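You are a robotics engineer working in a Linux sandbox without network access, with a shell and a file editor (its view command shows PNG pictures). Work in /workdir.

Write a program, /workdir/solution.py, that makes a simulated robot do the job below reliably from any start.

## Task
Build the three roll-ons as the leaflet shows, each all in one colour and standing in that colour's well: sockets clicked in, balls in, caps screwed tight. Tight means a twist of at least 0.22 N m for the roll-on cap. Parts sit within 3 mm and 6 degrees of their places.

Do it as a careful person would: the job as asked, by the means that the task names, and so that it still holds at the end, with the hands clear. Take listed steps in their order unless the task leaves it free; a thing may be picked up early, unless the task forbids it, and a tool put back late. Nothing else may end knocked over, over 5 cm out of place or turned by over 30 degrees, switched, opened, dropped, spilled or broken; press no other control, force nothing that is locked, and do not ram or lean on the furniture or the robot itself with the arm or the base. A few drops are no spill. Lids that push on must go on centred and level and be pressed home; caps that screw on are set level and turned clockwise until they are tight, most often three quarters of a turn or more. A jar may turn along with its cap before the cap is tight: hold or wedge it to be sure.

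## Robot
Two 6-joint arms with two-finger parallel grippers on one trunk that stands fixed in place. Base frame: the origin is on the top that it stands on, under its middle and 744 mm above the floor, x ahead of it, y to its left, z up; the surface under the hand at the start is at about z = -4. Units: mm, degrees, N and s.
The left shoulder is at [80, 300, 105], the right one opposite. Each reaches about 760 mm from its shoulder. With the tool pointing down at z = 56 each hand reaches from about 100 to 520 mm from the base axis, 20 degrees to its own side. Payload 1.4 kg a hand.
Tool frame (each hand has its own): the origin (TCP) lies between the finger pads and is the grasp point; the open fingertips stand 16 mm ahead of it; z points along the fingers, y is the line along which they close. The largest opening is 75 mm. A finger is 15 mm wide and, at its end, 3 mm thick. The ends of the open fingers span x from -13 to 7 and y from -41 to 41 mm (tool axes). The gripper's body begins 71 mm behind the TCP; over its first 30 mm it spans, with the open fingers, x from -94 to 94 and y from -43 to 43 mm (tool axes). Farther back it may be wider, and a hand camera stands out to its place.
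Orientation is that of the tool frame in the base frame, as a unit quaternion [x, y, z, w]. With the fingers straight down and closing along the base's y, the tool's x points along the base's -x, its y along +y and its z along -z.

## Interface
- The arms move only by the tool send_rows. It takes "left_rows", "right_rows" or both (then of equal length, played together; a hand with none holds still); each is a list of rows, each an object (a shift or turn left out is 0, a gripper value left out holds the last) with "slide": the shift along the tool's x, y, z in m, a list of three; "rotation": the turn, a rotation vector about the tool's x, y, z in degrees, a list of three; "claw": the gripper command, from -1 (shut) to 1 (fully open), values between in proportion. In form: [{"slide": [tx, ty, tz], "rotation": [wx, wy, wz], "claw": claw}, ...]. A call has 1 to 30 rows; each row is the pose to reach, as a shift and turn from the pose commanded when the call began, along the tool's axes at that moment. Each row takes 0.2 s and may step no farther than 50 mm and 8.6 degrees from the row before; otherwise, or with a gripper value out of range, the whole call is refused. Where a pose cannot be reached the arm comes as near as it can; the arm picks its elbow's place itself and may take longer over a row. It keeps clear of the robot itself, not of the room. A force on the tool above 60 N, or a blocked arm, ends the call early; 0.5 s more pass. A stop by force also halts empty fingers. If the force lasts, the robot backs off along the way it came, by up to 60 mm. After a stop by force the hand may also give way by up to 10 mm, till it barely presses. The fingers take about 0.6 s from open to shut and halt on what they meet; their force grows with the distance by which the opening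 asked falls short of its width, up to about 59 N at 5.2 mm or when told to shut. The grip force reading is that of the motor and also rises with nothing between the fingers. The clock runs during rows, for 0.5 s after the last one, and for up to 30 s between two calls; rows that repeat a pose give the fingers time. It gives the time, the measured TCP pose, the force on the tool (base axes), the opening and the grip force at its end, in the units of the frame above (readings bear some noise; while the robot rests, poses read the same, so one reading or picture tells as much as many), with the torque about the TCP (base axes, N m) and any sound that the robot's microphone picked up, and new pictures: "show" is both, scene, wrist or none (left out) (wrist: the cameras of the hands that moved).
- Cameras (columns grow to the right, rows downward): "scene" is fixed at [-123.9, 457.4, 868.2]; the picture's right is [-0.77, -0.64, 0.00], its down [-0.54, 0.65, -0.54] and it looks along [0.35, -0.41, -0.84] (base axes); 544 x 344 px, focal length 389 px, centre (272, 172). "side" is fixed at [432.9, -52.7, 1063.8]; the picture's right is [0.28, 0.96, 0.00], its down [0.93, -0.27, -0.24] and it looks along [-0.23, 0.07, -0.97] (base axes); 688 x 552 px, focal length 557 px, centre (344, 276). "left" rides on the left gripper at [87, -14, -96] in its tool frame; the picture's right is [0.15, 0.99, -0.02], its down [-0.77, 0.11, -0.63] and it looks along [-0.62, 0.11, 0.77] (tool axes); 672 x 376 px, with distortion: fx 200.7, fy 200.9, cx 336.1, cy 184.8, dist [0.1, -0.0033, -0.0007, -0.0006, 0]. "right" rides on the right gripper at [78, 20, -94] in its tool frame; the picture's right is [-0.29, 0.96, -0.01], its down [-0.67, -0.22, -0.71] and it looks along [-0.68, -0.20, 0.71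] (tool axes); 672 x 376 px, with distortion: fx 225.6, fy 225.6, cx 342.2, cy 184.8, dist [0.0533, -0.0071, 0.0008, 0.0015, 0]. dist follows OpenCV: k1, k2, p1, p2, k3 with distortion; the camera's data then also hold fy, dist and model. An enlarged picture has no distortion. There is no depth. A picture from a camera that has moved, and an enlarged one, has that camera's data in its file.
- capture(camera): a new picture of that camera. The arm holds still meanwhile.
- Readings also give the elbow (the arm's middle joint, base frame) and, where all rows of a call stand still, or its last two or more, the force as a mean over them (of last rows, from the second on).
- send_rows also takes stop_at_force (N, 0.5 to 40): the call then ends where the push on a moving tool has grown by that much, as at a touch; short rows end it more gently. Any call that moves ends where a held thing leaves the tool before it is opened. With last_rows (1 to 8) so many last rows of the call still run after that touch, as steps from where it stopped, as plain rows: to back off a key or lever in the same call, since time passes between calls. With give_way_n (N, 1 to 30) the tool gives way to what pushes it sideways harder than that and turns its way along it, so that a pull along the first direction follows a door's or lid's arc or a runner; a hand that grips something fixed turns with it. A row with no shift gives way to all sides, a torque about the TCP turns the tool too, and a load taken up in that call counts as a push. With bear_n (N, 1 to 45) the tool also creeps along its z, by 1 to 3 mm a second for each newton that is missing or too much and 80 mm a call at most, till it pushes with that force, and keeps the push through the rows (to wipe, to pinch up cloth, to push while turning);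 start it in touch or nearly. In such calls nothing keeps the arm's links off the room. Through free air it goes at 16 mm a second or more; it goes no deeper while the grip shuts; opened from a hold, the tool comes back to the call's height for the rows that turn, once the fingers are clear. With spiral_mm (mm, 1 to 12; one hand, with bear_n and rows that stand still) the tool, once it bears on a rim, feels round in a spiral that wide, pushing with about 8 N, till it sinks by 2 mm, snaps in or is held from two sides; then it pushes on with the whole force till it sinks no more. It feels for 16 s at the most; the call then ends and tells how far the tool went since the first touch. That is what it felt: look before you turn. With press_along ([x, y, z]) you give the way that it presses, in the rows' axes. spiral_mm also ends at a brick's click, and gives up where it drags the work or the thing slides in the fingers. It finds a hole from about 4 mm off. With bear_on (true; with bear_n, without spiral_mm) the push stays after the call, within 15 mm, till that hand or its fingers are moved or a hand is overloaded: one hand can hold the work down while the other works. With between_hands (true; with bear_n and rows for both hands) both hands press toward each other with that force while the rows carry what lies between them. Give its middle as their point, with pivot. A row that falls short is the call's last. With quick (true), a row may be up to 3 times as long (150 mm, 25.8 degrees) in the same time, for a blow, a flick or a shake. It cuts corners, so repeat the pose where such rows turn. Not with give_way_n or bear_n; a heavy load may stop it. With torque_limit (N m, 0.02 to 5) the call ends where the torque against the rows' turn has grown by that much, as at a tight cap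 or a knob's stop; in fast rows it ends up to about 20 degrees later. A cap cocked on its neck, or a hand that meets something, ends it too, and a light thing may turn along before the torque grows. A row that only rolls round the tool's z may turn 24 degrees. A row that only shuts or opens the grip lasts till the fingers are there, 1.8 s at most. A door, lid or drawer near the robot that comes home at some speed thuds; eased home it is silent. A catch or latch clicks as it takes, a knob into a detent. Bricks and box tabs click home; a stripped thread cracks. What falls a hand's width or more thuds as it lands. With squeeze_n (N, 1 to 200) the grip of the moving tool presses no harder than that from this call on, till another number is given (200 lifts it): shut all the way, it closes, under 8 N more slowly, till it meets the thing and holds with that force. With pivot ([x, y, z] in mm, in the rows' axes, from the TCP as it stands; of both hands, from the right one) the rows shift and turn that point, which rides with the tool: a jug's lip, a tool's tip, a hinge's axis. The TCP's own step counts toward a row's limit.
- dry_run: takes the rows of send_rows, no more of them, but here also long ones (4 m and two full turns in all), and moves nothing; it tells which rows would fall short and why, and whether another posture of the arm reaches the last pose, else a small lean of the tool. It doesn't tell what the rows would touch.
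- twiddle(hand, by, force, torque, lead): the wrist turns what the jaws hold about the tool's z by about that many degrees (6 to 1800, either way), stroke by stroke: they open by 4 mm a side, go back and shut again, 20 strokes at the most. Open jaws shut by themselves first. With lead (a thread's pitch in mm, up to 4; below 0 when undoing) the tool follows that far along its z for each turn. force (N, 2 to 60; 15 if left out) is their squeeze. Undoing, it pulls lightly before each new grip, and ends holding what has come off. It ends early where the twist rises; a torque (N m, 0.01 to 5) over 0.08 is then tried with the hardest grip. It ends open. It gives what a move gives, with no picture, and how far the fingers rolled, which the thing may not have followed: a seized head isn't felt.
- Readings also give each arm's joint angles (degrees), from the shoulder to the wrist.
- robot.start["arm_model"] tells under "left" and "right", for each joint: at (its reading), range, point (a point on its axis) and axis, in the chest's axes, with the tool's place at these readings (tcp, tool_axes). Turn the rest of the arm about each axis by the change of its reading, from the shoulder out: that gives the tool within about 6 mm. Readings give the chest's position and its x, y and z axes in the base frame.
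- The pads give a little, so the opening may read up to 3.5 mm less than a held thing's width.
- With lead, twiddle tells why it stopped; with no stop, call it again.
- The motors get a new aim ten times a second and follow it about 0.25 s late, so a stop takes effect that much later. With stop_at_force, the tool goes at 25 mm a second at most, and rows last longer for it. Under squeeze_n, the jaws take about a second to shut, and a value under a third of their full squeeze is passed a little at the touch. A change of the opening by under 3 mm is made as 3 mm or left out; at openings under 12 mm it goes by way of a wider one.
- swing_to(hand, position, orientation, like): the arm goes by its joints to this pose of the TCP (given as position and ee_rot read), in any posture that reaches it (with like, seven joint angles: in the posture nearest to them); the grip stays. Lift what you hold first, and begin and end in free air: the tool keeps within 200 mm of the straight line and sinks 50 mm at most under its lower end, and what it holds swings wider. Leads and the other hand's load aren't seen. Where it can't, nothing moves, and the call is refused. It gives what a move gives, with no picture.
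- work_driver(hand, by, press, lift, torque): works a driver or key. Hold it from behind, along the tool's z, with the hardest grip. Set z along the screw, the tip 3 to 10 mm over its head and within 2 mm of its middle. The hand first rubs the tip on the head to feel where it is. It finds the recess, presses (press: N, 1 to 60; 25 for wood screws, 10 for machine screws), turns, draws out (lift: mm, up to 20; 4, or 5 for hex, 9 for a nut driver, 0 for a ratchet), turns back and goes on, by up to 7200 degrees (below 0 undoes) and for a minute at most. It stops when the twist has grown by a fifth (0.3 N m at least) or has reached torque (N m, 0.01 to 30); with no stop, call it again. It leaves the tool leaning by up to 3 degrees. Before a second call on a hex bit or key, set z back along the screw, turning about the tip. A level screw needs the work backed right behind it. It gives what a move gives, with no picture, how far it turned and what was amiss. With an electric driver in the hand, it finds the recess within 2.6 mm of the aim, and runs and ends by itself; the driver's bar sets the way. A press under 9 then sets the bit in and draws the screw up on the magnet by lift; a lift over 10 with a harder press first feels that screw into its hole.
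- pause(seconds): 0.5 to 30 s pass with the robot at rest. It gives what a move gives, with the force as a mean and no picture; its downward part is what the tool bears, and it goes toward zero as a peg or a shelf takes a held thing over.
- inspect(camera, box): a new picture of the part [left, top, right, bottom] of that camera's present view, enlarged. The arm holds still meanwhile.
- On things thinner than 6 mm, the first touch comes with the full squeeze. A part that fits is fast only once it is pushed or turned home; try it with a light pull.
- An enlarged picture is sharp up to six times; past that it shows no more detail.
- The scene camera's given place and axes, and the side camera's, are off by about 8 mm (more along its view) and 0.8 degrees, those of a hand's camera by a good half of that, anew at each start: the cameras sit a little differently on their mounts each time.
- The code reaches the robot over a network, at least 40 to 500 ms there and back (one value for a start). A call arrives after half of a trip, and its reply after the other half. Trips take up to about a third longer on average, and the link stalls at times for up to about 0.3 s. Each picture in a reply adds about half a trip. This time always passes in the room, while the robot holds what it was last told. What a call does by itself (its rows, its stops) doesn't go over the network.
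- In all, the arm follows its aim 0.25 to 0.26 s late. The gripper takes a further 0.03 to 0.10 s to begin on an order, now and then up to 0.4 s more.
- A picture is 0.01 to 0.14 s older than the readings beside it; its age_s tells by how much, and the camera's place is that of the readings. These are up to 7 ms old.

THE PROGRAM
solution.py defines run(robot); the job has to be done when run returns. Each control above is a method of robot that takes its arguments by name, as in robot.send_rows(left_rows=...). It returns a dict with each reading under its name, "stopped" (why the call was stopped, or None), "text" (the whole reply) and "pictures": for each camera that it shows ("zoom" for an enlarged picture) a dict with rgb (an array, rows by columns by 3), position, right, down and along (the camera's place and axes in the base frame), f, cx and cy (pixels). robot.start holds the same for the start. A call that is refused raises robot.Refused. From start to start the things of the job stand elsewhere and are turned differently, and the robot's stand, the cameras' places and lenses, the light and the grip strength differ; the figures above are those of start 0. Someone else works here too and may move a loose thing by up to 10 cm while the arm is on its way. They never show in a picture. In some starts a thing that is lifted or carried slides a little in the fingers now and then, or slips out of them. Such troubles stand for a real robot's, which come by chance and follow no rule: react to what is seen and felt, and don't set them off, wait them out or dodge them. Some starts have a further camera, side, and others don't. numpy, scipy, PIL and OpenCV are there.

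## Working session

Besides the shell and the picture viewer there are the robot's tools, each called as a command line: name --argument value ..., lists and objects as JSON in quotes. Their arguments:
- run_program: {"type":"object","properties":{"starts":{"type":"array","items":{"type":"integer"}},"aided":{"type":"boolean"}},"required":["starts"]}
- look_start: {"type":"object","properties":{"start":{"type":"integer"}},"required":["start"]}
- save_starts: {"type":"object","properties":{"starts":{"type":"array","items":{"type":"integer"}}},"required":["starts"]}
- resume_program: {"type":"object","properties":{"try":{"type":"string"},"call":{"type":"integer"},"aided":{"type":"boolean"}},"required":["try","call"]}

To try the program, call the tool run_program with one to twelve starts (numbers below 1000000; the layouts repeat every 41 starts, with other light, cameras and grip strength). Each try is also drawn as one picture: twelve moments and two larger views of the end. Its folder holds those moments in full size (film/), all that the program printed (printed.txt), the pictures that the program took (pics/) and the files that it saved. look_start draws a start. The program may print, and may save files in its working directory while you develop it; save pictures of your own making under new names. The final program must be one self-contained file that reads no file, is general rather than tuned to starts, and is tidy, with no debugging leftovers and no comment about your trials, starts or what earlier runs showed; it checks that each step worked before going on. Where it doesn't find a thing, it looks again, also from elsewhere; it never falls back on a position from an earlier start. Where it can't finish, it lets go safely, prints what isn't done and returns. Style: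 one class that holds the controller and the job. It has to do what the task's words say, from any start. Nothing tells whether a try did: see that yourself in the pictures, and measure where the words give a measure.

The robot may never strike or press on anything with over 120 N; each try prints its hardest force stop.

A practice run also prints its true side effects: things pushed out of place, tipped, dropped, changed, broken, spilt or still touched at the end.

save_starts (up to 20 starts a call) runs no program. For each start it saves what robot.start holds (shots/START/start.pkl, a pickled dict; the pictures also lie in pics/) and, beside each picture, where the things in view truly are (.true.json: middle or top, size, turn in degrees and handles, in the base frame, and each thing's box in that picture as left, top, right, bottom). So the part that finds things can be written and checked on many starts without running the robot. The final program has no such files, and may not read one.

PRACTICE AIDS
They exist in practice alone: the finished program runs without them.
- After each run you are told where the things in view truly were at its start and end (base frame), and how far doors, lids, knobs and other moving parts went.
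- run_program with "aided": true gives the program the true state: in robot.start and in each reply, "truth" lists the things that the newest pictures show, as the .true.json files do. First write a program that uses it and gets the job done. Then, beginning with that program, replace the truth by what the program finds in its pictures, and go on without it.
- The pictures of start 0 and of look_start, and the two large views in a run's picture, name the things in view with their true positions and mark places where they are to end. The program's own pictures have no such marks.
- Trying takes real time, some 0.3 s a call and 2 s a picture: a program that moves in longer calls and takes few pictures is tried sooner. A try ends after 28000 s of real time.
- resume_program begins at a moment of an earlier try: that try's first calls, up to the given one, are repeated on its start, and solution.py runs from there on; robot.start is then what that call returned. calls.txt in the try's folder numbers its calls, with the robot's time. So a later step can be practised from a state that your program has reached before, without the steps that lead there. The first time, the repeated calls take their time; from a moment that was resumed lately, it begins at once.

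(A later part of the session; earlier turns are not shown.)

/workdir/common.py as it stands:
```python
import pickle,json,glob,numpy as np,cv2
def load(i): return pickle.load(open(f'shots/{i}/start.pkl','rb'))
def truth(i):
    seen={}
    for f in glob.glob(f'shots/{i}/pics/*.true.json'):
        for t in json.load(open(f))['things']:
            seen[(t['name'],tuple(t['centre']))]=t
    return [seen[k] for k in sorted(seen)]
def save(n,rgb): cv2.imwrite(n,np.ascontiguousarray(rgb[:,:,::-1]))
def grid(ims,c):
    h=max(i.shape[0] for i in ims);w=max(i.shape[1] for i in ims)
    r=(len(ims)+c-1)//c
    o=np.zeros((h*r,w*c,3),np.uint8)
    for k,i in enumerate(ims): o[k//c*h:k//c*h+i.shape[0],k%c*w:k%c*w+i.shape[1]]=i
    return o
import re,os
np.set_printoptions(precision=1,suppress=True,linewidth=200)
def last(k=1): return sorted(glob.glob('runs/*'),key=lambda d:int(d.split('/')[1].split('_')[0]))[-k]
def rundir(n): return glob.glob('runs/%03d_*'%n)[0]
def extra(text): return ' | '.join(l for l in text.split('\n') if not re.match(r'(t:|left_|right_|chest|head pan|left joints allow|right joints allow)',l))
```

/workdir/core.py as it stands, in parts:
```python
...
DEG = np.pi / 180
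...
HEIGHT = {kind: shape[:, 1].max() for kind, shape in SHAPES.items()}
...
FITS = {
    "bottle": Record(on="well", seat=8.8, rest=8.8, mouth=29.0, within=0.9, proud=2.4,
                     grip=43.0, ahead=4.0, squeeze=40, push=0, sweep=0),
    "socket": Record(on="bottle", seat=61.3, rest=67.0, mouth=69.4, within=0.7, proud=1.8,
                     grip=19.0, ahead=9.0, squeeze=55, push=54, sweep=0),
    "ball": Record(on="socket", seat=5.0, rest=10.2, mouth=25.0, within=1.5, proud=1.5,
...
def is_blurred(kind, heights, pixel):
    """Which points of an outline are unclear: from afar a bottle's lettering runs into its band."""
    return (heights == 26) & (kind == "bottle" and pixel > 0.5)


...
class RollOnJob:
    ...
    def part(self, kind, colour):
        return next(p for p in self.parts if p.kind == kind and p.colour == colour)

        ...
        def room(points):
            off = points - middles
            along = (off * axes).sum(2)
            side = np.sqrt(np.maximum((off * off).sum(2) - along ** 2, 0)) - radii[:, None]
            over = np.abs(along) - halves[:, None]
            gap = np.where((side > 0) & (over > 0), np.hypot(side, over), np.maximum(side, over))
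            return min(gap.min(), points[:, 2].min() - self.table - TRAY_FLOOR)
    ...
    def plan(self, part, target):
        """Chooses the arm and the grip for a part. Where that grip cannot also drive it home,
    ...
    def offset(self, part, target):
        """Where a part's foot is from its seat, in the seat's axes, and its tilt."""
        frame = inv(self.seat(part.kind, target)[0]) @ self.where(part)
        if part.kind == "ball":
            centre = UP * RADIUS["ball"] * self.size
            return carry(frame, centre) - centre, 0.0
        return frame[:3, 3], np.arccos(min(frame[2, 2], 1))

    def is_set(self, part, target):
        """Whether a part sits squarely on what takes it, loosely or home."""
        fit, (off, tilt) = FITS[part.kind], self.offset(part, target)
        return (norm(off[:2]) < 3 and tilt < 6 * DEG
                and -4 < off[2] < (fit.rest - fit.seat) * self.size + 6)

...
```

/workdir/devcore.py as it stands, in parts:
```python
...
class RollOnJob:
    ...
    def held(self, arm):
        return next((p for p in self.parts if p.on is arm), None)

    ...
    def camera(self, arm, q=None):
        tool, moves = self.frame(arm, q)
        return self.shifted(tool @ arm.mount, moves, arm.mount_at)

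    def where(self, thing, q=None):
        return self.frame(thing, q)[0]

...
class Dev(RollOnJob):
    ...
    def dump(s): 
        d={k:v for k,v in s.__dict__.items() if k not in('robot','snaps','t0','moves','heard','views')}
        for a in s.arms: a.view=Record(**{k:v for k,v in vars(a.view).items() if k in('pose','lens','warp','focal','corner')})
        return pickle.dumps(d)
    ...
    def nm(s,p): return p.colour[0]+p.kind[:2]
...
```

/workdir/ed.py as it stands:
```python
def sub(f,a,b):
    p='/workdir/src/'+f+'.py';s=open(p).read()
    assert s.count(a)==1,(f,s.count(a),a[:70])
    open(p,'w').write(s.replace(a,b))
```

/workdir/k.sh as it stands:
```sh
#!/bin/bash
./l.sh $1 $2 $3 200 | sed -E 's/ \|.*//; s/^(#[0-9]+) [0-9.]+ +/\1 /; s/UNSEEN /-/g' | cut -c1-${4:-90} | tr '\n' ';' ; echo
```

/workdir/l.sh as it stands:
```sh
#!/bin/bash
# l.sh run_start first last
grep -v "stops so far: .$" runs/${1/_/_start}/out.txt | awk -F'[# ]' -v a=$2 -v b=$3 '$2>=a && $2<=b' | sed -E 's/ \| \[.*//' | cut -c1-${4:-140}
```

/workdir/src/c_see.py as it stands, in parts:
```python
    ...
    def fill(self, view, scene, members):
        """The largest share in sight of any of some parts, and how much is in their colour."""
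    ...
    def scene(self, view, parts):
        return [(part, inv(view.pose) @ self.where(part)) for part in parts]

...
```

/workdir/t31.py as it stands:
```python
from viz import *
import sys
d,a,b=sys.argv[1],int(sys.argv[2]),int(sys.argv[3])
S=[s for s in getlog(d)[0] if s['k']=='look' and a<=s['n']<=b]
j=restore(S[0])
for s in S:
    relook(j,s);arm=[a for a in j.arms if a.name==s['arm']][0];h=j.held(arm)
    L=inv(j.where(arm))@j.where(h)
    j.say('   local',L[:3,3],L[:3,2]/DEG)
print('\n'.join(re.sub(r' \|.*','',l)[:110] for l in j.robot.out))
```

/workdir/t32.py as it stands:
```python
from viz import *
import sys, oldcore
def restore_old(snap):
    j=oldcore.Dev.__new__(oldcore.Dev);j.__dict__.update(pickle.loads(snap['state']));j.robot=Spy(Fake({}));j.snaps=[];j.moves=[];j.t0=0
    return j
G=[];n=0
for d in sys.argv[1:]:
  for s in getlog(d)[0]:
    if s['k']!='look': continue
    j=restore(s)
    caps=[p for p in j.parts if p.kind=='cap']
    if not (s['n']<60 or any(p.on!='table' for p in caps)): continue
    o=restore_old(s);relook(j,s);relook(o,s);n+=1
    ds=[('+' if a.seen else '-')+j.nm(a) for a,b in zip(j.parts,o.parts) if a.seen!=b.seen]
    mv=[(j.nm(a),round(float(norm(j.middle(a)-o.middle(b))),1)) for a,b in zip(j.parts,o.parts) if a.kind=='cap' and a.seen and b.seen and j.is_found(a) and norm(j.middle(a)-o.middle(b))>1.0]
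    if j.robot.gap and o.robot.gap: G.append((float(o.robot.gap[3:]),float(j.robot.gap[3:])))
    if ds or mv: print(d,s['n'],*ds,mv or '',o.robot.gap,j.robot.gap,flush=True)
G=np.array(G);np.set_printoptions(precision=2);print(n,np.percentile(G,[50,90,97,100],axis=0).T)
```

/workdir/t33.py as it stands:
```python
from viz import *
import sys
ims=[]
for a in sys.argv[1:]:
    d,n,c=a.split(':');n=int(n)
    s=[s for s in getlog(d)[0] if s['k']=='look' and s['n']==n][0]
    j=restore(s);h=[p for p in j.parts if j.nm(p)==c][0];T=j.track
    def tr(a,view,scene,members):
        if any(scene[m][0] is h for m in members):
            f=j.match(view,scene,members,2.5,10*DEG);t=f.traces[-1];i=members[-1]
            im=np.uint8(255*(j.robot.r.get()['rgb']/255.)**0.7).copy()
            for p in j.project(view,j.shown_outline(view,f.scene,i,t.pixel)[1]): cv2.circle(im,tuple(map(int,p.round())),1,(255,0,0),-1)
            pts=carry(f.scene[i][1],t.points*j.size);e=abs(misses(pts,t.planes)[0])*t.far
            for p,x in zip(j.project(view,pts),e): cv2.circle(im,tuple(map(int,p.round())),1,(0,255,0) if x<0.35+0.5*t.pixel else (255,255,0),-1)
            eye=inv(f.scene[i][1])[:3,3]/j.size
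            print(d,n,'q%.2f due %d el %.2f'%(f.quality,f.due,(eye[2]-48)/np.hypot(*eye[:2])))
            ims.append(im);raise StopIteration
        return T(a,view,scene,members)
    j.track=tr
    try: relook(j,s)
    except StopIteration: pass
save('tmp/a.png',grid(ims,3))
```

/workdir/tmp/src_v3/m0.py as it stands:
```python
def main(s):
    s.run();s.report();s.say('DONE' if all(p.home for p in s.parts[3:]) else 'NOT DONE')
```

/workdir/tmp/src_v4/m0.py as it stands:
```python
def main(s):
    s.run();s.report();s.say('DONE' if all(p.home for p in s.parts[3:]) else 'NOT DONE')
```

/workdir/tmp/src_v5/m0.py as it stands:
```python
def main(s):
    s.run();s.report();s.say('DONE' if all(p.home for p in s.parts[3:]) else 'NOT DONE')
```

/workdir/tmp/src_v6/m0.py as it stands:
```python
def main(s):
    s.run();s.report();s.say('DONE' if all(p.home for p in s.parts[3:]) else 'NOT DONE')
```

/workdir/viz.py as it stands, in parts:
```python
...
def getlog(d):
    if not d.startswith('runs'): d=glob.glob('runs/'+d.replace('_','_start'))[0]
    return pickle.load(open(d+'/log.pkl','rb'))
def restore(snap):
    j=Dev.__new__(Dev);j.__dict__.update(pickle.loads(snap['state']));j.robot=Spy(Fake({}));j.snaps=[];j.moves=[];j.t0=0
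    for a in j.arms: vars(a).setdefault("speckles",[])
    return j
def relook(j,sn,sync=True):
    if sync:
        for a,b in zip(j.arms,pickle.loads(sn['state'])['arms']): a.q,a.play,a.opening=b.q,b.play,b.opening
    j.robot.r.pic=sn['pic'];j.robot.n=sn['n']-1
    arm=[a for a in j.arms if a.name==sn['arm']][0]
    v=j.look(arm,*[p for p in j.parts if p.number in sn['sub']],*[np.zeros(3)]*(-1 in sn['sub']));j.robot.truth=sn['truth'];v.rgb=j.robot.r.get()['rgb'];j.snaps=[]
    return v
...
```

```bash
cd /workdir && grep -n "is_blurred\|is_glossy\|is_crisp" src/*.py && ./k.sh 030_21 1 2000 70 | tr ';' '\n' | grep -n -B8 -A10 "does not go on" | cut -d- -f2- | cut -c1-80 | head -50
```

```text
src/a_head.py:157:def is_blurred(kind, heights, pixel):
src/a_head.py:162:def is_glossy(kind, heights, eye):
src/c_see.py:104:        keep &= ~is_blurred(part.kind, own[:, 2], pixel)
src/c_see.py:155:            glossy = is_glossy(part.kind, own[:, 2], inv(frame)[:3, 3] / self.size)
#64 loosen gbo held 4.6
#64 look l f666 gbo(4) gap4.94
#66 look l f432 pwe gwe bwe pbo gbo gca bca gap0.10
#66 off gbo [ 1.2 4.7 27.3] tilt 1.3 F [ 5.3 -6.6 1.5] w 39.8
#71 look l f440 pwe gwe bwe pbo gbo gca bca gap0.09
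#71 off gbo [-0. -0.7 23.6] tilt 0.4 F [-1.6 2.8 -2.3] w 39.8
#71 TEXT DROP gbo
#74 off gbo [ 2.1 -4.1 24.5] tilt 2.6 F [ 0.8 -0.3 12. ] w 39.7
48:#74 ERR advance it does not go on
#75 MARK gbo real 124 cpu 19
#77 loosen gbo held 26.3
#77 look l f403 pwe gwe bwe pbo gbo(27) pca gca bca gap28.83
#77 off gbo [-1. 0.6 8.1] tilt 1.4 F [ 2.7 -2.3 0.4] w 39.7
#82 look l f480 pwe gwe bwe pbo gbo gca bca gap0.08
#82 off gbo [-0.6 0.2 22. ] tilt 0.3 F [-2.2 2.3 -1.7] w 39.7
#83 off gbo [-0.1 -1. 0.2] tilt 0.2 F [ 2.6 -3. 1.1] w 39.7
#87 look l f681 pwe gwe pbo gbo bca
#87 off gbo [-0.8 -0.4 0.2] tilt 0.4
#87 off gbo [-0.5 -0.3 0.1] tilt 0.2
-
#174 look l f417 pwe gwe bwe pbo gbo bbo pso gso wba pca gca bca gap0.
#174 off gso [ 0.6 0.6 11.6] tilt 0.1 F [ 1.8 -1. 1.8] w 35.2
#178 look l f421 pwe gwe bwe pbo gbo bbo pso gso wba pca gca bca gap0.
#178 off gso [-0.4 0.7 9.6] tilt 0.5 F [ 3. -3.5 0.2] w 35.2
#183 look l f412 pwe gwe bwe pbo gbo bbo pso gso wba pca gca bca gap0.
#183 off gso [-0.2 -0.7 13.8] tilt 0.1 F [-2.7 4.2 -1.2] w 35.2
#183 TEXT DROP gso
#186 off gso [ 0.8 -1.4 13.3] tilt 0.9 F [ 2.3 -3.3 4. ] w 35.0
125:#186 ERR advance it does not go on
#187 MARK gso real 314 cpu 31
#189 loosen gso held 7.1
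#189 look l f385 pwe gwe bwe pbo gbo bbo pso gso(8) wba wba pca gca bc
#189 off gso [ 0.8 -1.9 20. ] tilt 2.0 F [-3.2 3.6 -0.8] w 35.0
#194 look l f448 pwe gwe bwe pbo gbo bbo pso gso wba pca gca bca gap0.
#194 off gso [-1.8 1.7 10.5] tilt 1.4 F [ 1.5 -3.6 0.7] w 35.0
#198 look l f431 pwe gwe bwe pbo gbo bbo pso gso wba pca gca bca gap0.
#198 off gso [ 0.3 0.3 12. ] tilt 0.2 F [-5.1 5.4 -2.3] w 35.0
#199 off gso [ 0.4 -0.4 7. ] tilt 0.3 F [0.4 0.7 1.2] w 35.0
#206 TEXT heard: snap
-
#537 loosen gca held 5.6
#537 look r f653 gca(6) gap2.54
#539 look r f373 gwe gbo gso gca bca -wba gap0.43
#539 off gca [-0. -3.9 42.9] tilt 1.6 F [1.8 2. 0.4] w 42.4
#542 look r f372 pwe gwe pbo gbo gso pca gca bca -wba gap0.39
#542 off gca [ 0.6 0.2 29.6] tilt 0.7 F [ 1.3 0.3 -1.4] w 42.4
#542 TEXT DROP gca
#545 off gca [-0.1 1.3 28.6] tilt 1.7 F [ 0.4 -1.6 15.4] w 41.0
362:#545 ERR advance it does not go on
#546 MARK gca real 1032 cpu 64
```

```bash
cd /workdir && grep -h -A1 "off .ca" runs/02[456]*/out.txt | grep -B1 "twist -" | grep "off .ca" | sed -E 's/.*off .ca \[ ?//; s/\] tilt/ /; s/ F \[ ?/ /; s/\].*//' | awk '{print $3,$7}' | sort -n | awk '{a[NR]=$0}END{print NR; for(i=0;i<=10;i++)print a[int(1+(NR-1)*i/10)]; print a[NR-1]; print a[NR-2];print a[NR-3]}'
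```

```text
119
-0.3 
0.2 
0.2 
5. 1.7
5.4 2.5
5.8 3.5
6.4 1.
6.6 1.4
7.1 1.
7.4 2.3
9.4 2.3
8.7 3.8
8.5 0.8
8.3 0.5
```

```bash
cd /workdir && export OMP_NUM_THREADS=1 && python3 - <<'P'
from ed import sub
sub('a_head','''def is_blurred(kind, heights, pixel):
    """Which points of an outline are unclear: from afar a bottle's lettering runs into its band."""
    return (heights == 26) & (kind == "bottle" and pixel > 0.5)


def is_glossy(kind, heights, eye):
    """Which points of an outline lose their colour: from the side a cap's top mirrors the room."""
    return (heights >= 43) & (kind == "cap" and eye[2] - HEIGHT["cap"] < np.hypot(eye[0], eye[1]))
''','''def is_glossy(kind, heights, eye, slope=1.0):
    """Which points of an outline lose their colour: a cap's top, seen from under some slope."""
    is_low = eye[2] - HEIGHT[kind] < slope * np.hypot(eye[0], eye[1])
    return (heights >= 43) & (kind == "cap" and is_low)


def is_unclear(kind, heights, eye, pixel):
    """Which points of an outline show no edge. From afar a bottle's lettering blurs into the band
    below it, and from the side a cap's top mirrors what is behind it."""
    if kind == "bottle":
        return (heights == 26) & (pixel > 0.5)
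    return is_glossy(kind, heights, eye, 0.33)
''')
sub('c_see','''        keep &= ~is_blurred(part.kind, own[:, 2], pixel)
''','''        keep &= ~is_unclear(part.kind, own[:, 2], eye, pixel)
''')
sub('c_see','''        tilt, filled = (10 * DEG, 0.6) if root.on in self.arms else (3 * DEG, 0.8)
        stages = [(near, 0.55), (near + 8, 0.55)] if near < 14 else [(near, 0.55)]
        if root.on in self.arms:
            stages += [(18, 0.85), (28, 0.85)]
''','''        stages = [(near, 0.55), (near + 8, 0.55)] if near < 14 else [(near, 0.55)]
        tilt, filled = 3 * DEG, 0.8
        if root.on in self.arms or (root.kind == "cap" and root.on != "table"):
            tilt, filled, stages = 10 * DEG, 0.6, stages + [(18, 0.85), (28, 0.85)]
''')
sub('d_job','''        """Whether a part sits squarely on what takes it, loosely or home."""
        fit, (off, tilt) = FITS[part.kind], self.offset(part, target)
        return (norm(off[:2]) < 3 and tilt < 6 * DEG
                and -4 < off[2] < (fit.rest - fit.seat) * self.size + 6)
''','''        """Whether a part sits squarely on what takes it, loosely or home. A cap that is so far
        down is kept square by the socket."""
        fit, (off, tilt) = FITS[part.kind], self.offset(part, target)
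        is_square = part.kind == "cap" or (norm(off[:2]) < 3 and tilt < 6 * DEG)
        return is_square and -4 < off[2] < (fit.rest - fit.seat) * self.size + 6
''')
sub('d_job','''        if norm(off[:2]) > 5:
''','''        if norm(self.offset(part, target)[0][:2]) > 5:
''')
sub('d_job','''        """Sets the held part on what takes it."""
''','''        """Sets the held part on what takes it. A cap that sticks on the way is to be let go,
        since the bottle could come up with it."""
''')
sub('d_job','''            raise RuntimeError("it does not go on")
''','''            if part.kind != "cap":
                raise RuntimeError("it does not go on")
            part.plan.loose = True
''')
sub('d_job','''        is_set = part.on is target and (part is cap or self.is_set(part, target))
''','''        is_set = part.on is target and self.is_set(part, target)
''')
P
./mk.sh m0.py; awk 'length>100' core.py; python3 t31.py 030_46 630 646 | grep local
(python3 t32.py 026_34 026_35 025_23 > tmp/r1.txt 2>&1 &) ; python3 t32.py 025_15 024_70 026_31 > tmp/r2.txt 2>&1; sleep 30; cat tmp/r1.txt tmp/r2.txt | cut -c1-100 | tr '\n' ';'
```

```text
#630 0  local [ 1.9 0.1 29.7] [ -8.5 0.2 -56.7]
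#632 0  local [ 1.9 0.1 29.6] [ -8.3 0.1 -56.7]
#635 0  local [ 1.9 0.1 29.6] [ -8.5 0.2 -56.7]
#638 0  local [ 1.9 0.1 29.6] [ -8.4 0.3 -56.7]
#640 0  local [ 1.9 0.1 29.6] [ -8.4 0.4 -56.7]
#644 0  local [ 1.9 0. 29.5] [ -8.3 0.4 -56.7]
#646 0  local [ 1.9 0.1 29.5] [ -8.3 0.4 -56.7]
026_34 336 [('pca', 1.7)] gap0.49 gap0.52;026_34 338 [('pca', 1.1)] gap0.23 gap0.37;026_34 346 -pca  gap0.41 gap0.41;026_34 417 [('pca', 2.0)] gap0.19 gap0.23;026_34 558 +bca   gap1.23;026_35 489 -gca  gap0.81 gap0.81;026_35 565 [('bca', 1.1)] gap0.32 gap0.58;026_35 572 +bca   gap0.35;026_35 597 +bca   gap0.31;025_23 468 [('gca', 1.6)] gap0.34 gap0.34;025_23 487 +bca   gap0.16;025_23 490 [('bca', 1.1)] gap0.32 gap0.18;025_23 493 [('bca', 1.9)] gap0.31 gap0.47;025_23 498 +bbo +bca   gap0.61;025_23 500 +bbo +bca   gap0.59;025_23 503 +bca   gap0.45;025_23 506 +bca   gap0.49;025_23 511 +bbo +bca   gap0.60;025_23 513 +bbo +bca   gap0.59;025_23 516 +bca   gap0.41;025_23 518 +bca   gap0.43;025_23 577 +gwe +gbo +gca [('bca', 6.2)] gap0.48 gap0.40;025_23 581 +gwe +gbo +gca [('bca', 5.7)] gap0.28 gap0.48;282 [[0.23 1.14 1.49 2.02]; [0.31 1.15 1.65 2.65]];025_15 524 [('bca', 1.2)] gap1.49 gap1.67;025_15 526 +bca   gap0.67;025_15 529 +bca   gap0.70;024_70 6 -bca   ;024_70 409 +gca   gap2.65;024_70 512 +bca   gap0.30;026_31 295 [('pca', 1.1)] gap0.18 gap0.18;026_31 300 [('pca', 1.5)] gap0.17 gap0.73;026_31 315 [('pca', 1.2)] gap1.26 gap1.26;026_31 545 [('bca', 1.0)] gap0.15 gap0.41;026_31 551 [('bca', 1.3)] gap0.69 gap0.70;274 [[0.26 1.23 1.9  2.91]; [0.31 1.23 1.98 2.92]];
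```

```bash
cd /workdir && export OMP_NUM_THREADS=1 && cat > t36.py <<'P'
from viz import *
import sys
for a in sys.argv[1:]:
    d,n,c=a.split(':');n=int(n)
    s=[s for s in getlog(d)[0] if s['k']=='look' and s['n']==n][0]
    j=restore(s);h=[p for p in j.parts if j.nm(p)==c][0];M=j.match
    def m(view,scene,members,reach,*k):
        f=M(view,scene,members,reach,*k)
        if any(scene[i][0].colour==h.colour and scene[i][0].kind in('cap','bottle') for i in members):
            eye=inv(scene[members[-1]][1])[:3,3]/j.size
            print(' ',[j.nm(scene[i][0]) for i in members],'r%.1f q%.2f due%d el%.2f'%(reach,f.quality,f.due,(eye[2]-48)/np.hypot(*eye[:2])),*((f.shift,np.round(j.fill(view,f.scene,members),2).tolist()) if f.quality else ()))
        return f
    j.match=m;print(a);relook(j,s)
P
python3 t36.py 026_34:346:pca 026_35:489:gca; ./k.sh 026_34 330 352 70;  ./k.sh 026_35 484 495 70
```

```text
026_34:346:pca
  ['pca'] r10.1 q0.50 due89 el0.41 [ 0.5  0.2 -0.1] [0.99, 0.96]
  ['pca'] r18.1 q0.51 due92 el0.41 [ 0.3 -0.1  0.4] [0.99, 0.97]
  ['pca'] r18.0 q0.60 due103 el0.41 [0.7 0.1 0.5] [0.99, 0.97]
  ['pca'] r28.0 q0.51 due88 el0.41 [0.4 0.5 0.2] [0.99, 0.96]
  ['pbo'] r6.7 q0.98 due107 el0.94 [ 0.1 -1.2  1.3] [0.44, 1.0]
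026_35:489:gca
  ['gca'] r10.8 q0.38 due96 el0.44 [ 0.2  3.1 -4.8] [0.96, 0.92]
  ['gca'] r18.8 q0.42 due81 el0.44 [ 0.1  3.5 -7. ] [0.98, 0.9]
  ['gca'] r18.0 q0.46 due79 el0.44 [ 0.1  3.3 -7. ] [0.98, 0.92]
  ['gca'] r28.0 q0.44 due81 el0.44 [ 0.1  3.7 -5.4] [0.98, 0.91]
  ['gbo'] r6.9 q0.97 due108 el1.02 [-1.3  0.3  0.6] [0.41, 0.96]
#331 look l f623 pca bca;#334 grip pca -1.2;#336 loosen pca held 2.0;#336 look l f622 pca(2) gap0.49;#338 look l f319 pwe gwe bwe pbo gbo bbo pso gso bso wba pca -wba gap0;#338 off pca [ 0.4 3.9 47.9] tilt 2.7 F [-3.2 3.7 -1.5] w 42.9;#340 look l f331 pwe gwe bwe pbo gbo bbo pso gso bso wba pca -wba gap0;#340 off pca [ 0.7 -0.1 30.3] tilt 0.5 F [-1.8 2.5 -1.7] w 42.9;#341 off pca [ 0.3 -0.1 7.4] tilt 0.5 F [ 2.7 -1.6 3.6] w 42.9;#342 twist -70 of -70 [-3.7 3.2 9.4];#345 agree 0.966;#345 agree 0.988;#346 look l f423 pwe pbo pca gap0.41;#348 look l f434 pbo pca gap0.15;#351 look r f618 gwe bwe pbo(3) gbo bbo gso bso wba wba pca(3);
#484 off gca [-1. -0.7 6.5] tilt 0.1 F [2.7 4. 1.9] w 47.9;#485 twist -70 of -70 [-0.7 -2.7 10.7];#488 agree 0.944;#488 agree 0.974;#489 look r f410 gwe bwe bbo bso wba gca -gbo gap0.81;#491 loosen gbo held 1.6;#491 look r f433 gbo gca gap0.79;#494 look l f483 pwe gwe bwe pbo gbo(2) bbo bso wba pca gca;
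```

```bash
cd /workdir && export OMP_NUM_THREADS=1 && cat > t37.py <<'P'
from viz import *
import devcore,sys
U,G=devcore.is_unclear,devcore.is_glossy
out={}
for d in sorted(glob.glob('runs/02[456]*')+glob.glob('runs/030*46')+glob.glob('runs/029*37'))[int(sys.argv[1])::2]:
    seqs=[];last=None
    for s in getlog(d)[0]:
        if s['k']!='look' or s['n']<200: continue
        j=restore(s);arm=[a for a in j.arms if a.name==s['arm']][0];h=j.held(arm)
        k=(h.number,h.lie.tobytes()) if h and h.kind=='cap' else None
        if k and k!=last: seqs.append([])
        if k: seqs[-1].append(s)
        last=k
    for S in seqs:
        if len(S)<3: continue
        for name,cut,top in (('old',.55,0),('.33',.33,1),('.45',.45,1),('.55',.55,1)):
            devcore.is_unclear=lambda k,h,e,p:U(k,h,e,p) if k=='bottle' else G(k,h,e,cut)
            devcore.is_glossy=lambda k,h,e:G(k,h,e,top)
            j=restore(S[0]);P=[];un=0
            for s in S[:4]:
                relook(j,s);arm=[a for a in j.arms if a.name==s['arm']][0];h=j.held(arm)
                P.append(inv(j.camera(arm)[0])@j.where(h));un+=not h.seen
            eye=inv(P[0])[:3,3]/j.size
            out.setdefault((d[5:],S[0]['n']),{})[name]=(max(norm((inv(P[0])@p)[:2,3]) for p in P),un,(eye[2]-48)/np.hypot(*eye[:2]))
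pickle.dump(out,open('tmp/c%s.pkl'%sys.argv[1],'wb'))
P
python3 t37.py 0 & python3 t37.py 1; wait; python3 - <<'P'
import pickle,numpy as np
np.set_printoptions(precision=2,suppress=True)
o={**pickle.load(open('tmp/c0.pkl','rb')),**pickle.load(open('tmp/c1.pkl','rb'))}
for n in ('old','.33','.45','.55'):
    r=np.array([v[n] for v in o.values()]);print(n,len(r),np.percentile(r[:,0],[50,75,90,95,100]),'unseen',r[:,1].sum())
for k,v in sorted(o.items()):
    a=np.array(list(v.values()))
    if np.ptp(a[:,0])>0.6 or np.ptp(a[:,1])>0: print(k,'el%.2f'%a[1,2],a[:,0],a[:,1])
P
```

```text
old 124 [0.12 0.24 0.76 1.56 3.1 ] unseen 26.0
.33 124 [0.12 0.23 0.5  1.63 4.86] unseen 9.0
.45 124 [0.11 0.19 0.47 1.47 4.86] unseen 9.0
.55 124 [0.12 0.23 0.47 0.93 4.86] unseen 10.0
('024_start0', 649) el0.50 [0.09 0.23 0.23 0.09] [2. 0. 0. 0.]
('024_start10', 482) el0.76 [1.56 0.67 0.67 0.67] [1. 0. 0. 0.]
('024_start44', 390) el0.34 [0.17 1.58 0.17 0.17] [0. 0. 0. 0.]
('024_start52', 396) el0.45 [0.12 0.79 0.79 0.12] [1. 0. 0. 1.]
('024_start52', 534) el0.70 [0.45 0.2  0.2  0.2 ] [1. 0. 0. 0.]
('024_start63', 434) el0.61 [1.13 0.29 0.29 0.3 ] [1. 0. 0. 0.]
('024_start7', 346) el0.49 [0.75 0.14 0.14 0.92] [0. 0. 0. 0.]
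('024_start9', 515) el0.66 [1.54 0.04 0.04 0.04] [0. 0. 0. 0.]
('025_start12', 590) el0.74 [1.58 0.07 0.07 0.07] [2. 0. 0. 0.]
('025_start14', 605) el0.93 [0.73 0.5  0.5  0.5 ] [1. 0. 0. 0.]
('025_start15', 524) el0.70 [0.   0.05 0.05 0.05] [2. 0. 0. 0.]
('025_start17', 515) el0.69 [0.76 0.09 0.09 0.09] [1. 0. 0. 0.]
('025_start20', 519) el0.50 [0.11 2.24 2.24 0.15] [0. 0. 0. 0.]
('025_start23', 487) el0.59 [0.35 0.17 0.17 0.17] [1. 0. 0. 0.]
('025_start24', 514) el0.66 [1.51 0.01 0.01 0.01] [0. 0. 0. 0.]
('025_start27', 352) el0.43 [0.74 0.46 1.57 0.71] [0. 0. 0. 0.]
('026_start1043', 329) el0.47 [0.84 0.27 0.27 0.09] [0. 0. 0. 0.]
('026_start32', 431) el0.64 [0.57 4.86 4.86 4.86] [0. 0. 0. 0.]
('026_start33', 525) el0.42 [0.08 1.85 0.09 0.08] [0. 0. 0. 0.]
('026_start34', 558) el0.73 [0.37 0.03 0.03 0.03] [1. 0. 0. 0.]
('026_start35', 565) el0.50 [0.04 0.03 0.03 0.04] [1. 0. 0. 0.]
('026_start49', 319) el0.93 [0.02 0.94 0.94 0.94] [0. 0. 0. 0.]
('029_start37', 535) el0.50 [0.16 0.09 0.09 0.23] [1. 0. 0. 0.]
('030_start46', 630) el0.64 [1.72 0.04 0.04 0.04] [1. 0. 0. 0.]
```

```bash
cd /workdir && export OMP_NUM_THREADS=1 && python3 t31.py 026_32 431 442; ./k.sh 026_32 428 446 70; N=$(python3 - <<'P'
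from viz import *
print(' '.join('026_32:%d:gca'%s['n'] for s in [s for s in getlog('026_32')[0] if s['k']=='look' and 431<=s['n']][:3]))
P
); python3 t33.py $N
```

```text
#431 0  loosen gca held 5.1
#431 0 look r f692 gca(8) gap1.24
#431 0  local [ 7.7 0.5 25.7] [ -8.6 0.1 -56.7]
#433 0  loosen gca held 6.9
#433 0 look r f424 pwe gwe pbo gbo gso pca gca(6) UNSEEN wba gap1.33
#433 0  local [ 3.9 0. 32.2] [ -5.4 0.2 -57. ]
#435 0 look r f434 pwe gwe pbo gbo gso pca gca UNSEEN wba gap0.20
#435 0  local [ 3.9 0. 31.8] [ -4.5 0.2 -57.1]
#441 0 look r f515 pwe pbo pca gca UNSEEN gbo gap0.11
#441 0  local [ 3.9 0.1 31.9] [ -4.5 0.1 -57.1]
#429 grip gca -1.2;#431 loosen gca held 3.5;#431 look r f692 gca(4) gap1.47;#433 look r f424 pwe gwe pbo gbo gso pca gca(2) -wba gap0.33;#433 off gca [-2. 3.6 48. ] tilt 2.2 F [-1.7 -2.3 -2.6] w 45.7;#435 look r f434 pwe gwe pbo gbo gso pca gca -wba gap0.14;#435 off gca [ 0.8 -0.5 32.1] tilt 0.7 F [ 0.7 -0.2 1. ] w 45.7;#436 off gca [ 0.5 -0.6 6.6] tilt 0.6 F [2.9 2.7 3.9] w 45.7;#437 twist -70 of -70 [ 3.1 1.7 12.8];#440 agree 0.970;#440 agree 0.990;#441 look r f515 pwe gwe pbo gbo pca gca(2) gap0.33;#444 look r f511 gbo gca gap0.07;
026_32 431 q0.59 due 85 el 0.64
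026_32 433 q0.90 due 87 el 0.80
026_32 435 q0.81 due 75 el 0.86
```

View /workdir/tmp/a.png

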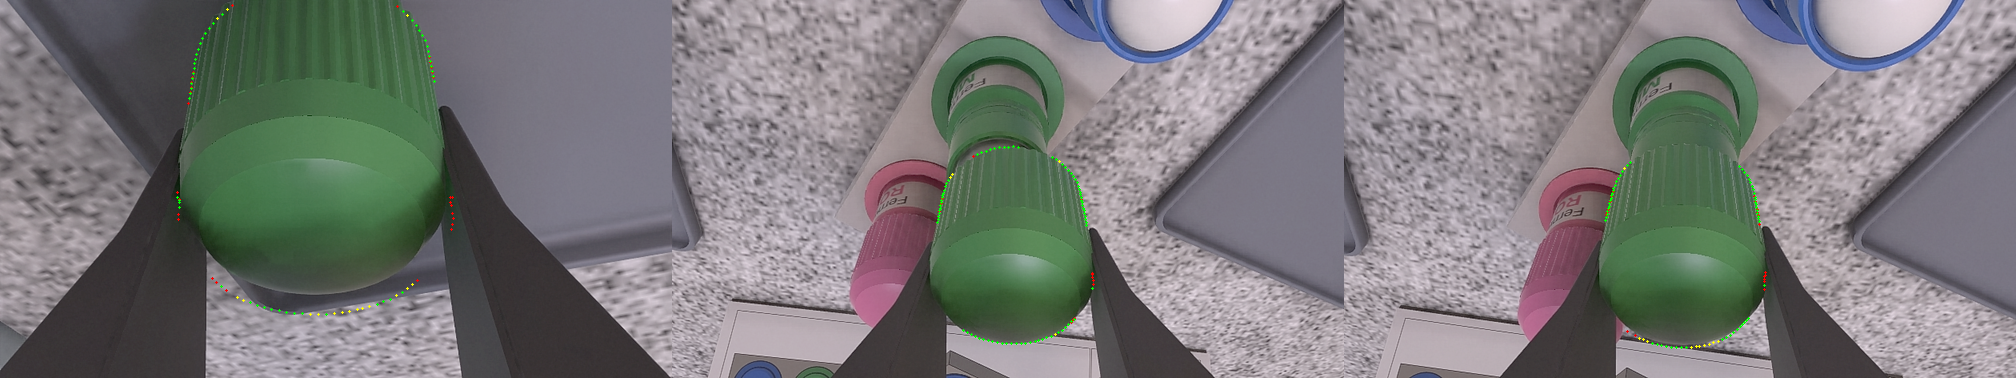

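```bash
cd /workdir && export OMP_NUM_THREADS=1 && python3 - <<'P'
from ed import sub
sub('a_head','slope=1.0):','slope=0.85):')
sub('a_head','eye, 0.33)','eye, 0.55)')
P
./mk.sh m0.py; awk 'length>100' core.py; python3 t31.py 030_46 630 646 | grep local | tail -2
```

```text
#644 0  local [ 1.9 0. 29.5] [ -8.3 0.4 -56.7]
#646 0  local [ 1.9 0.1 29.5] [ -8.3 0.4 -56.7]
```

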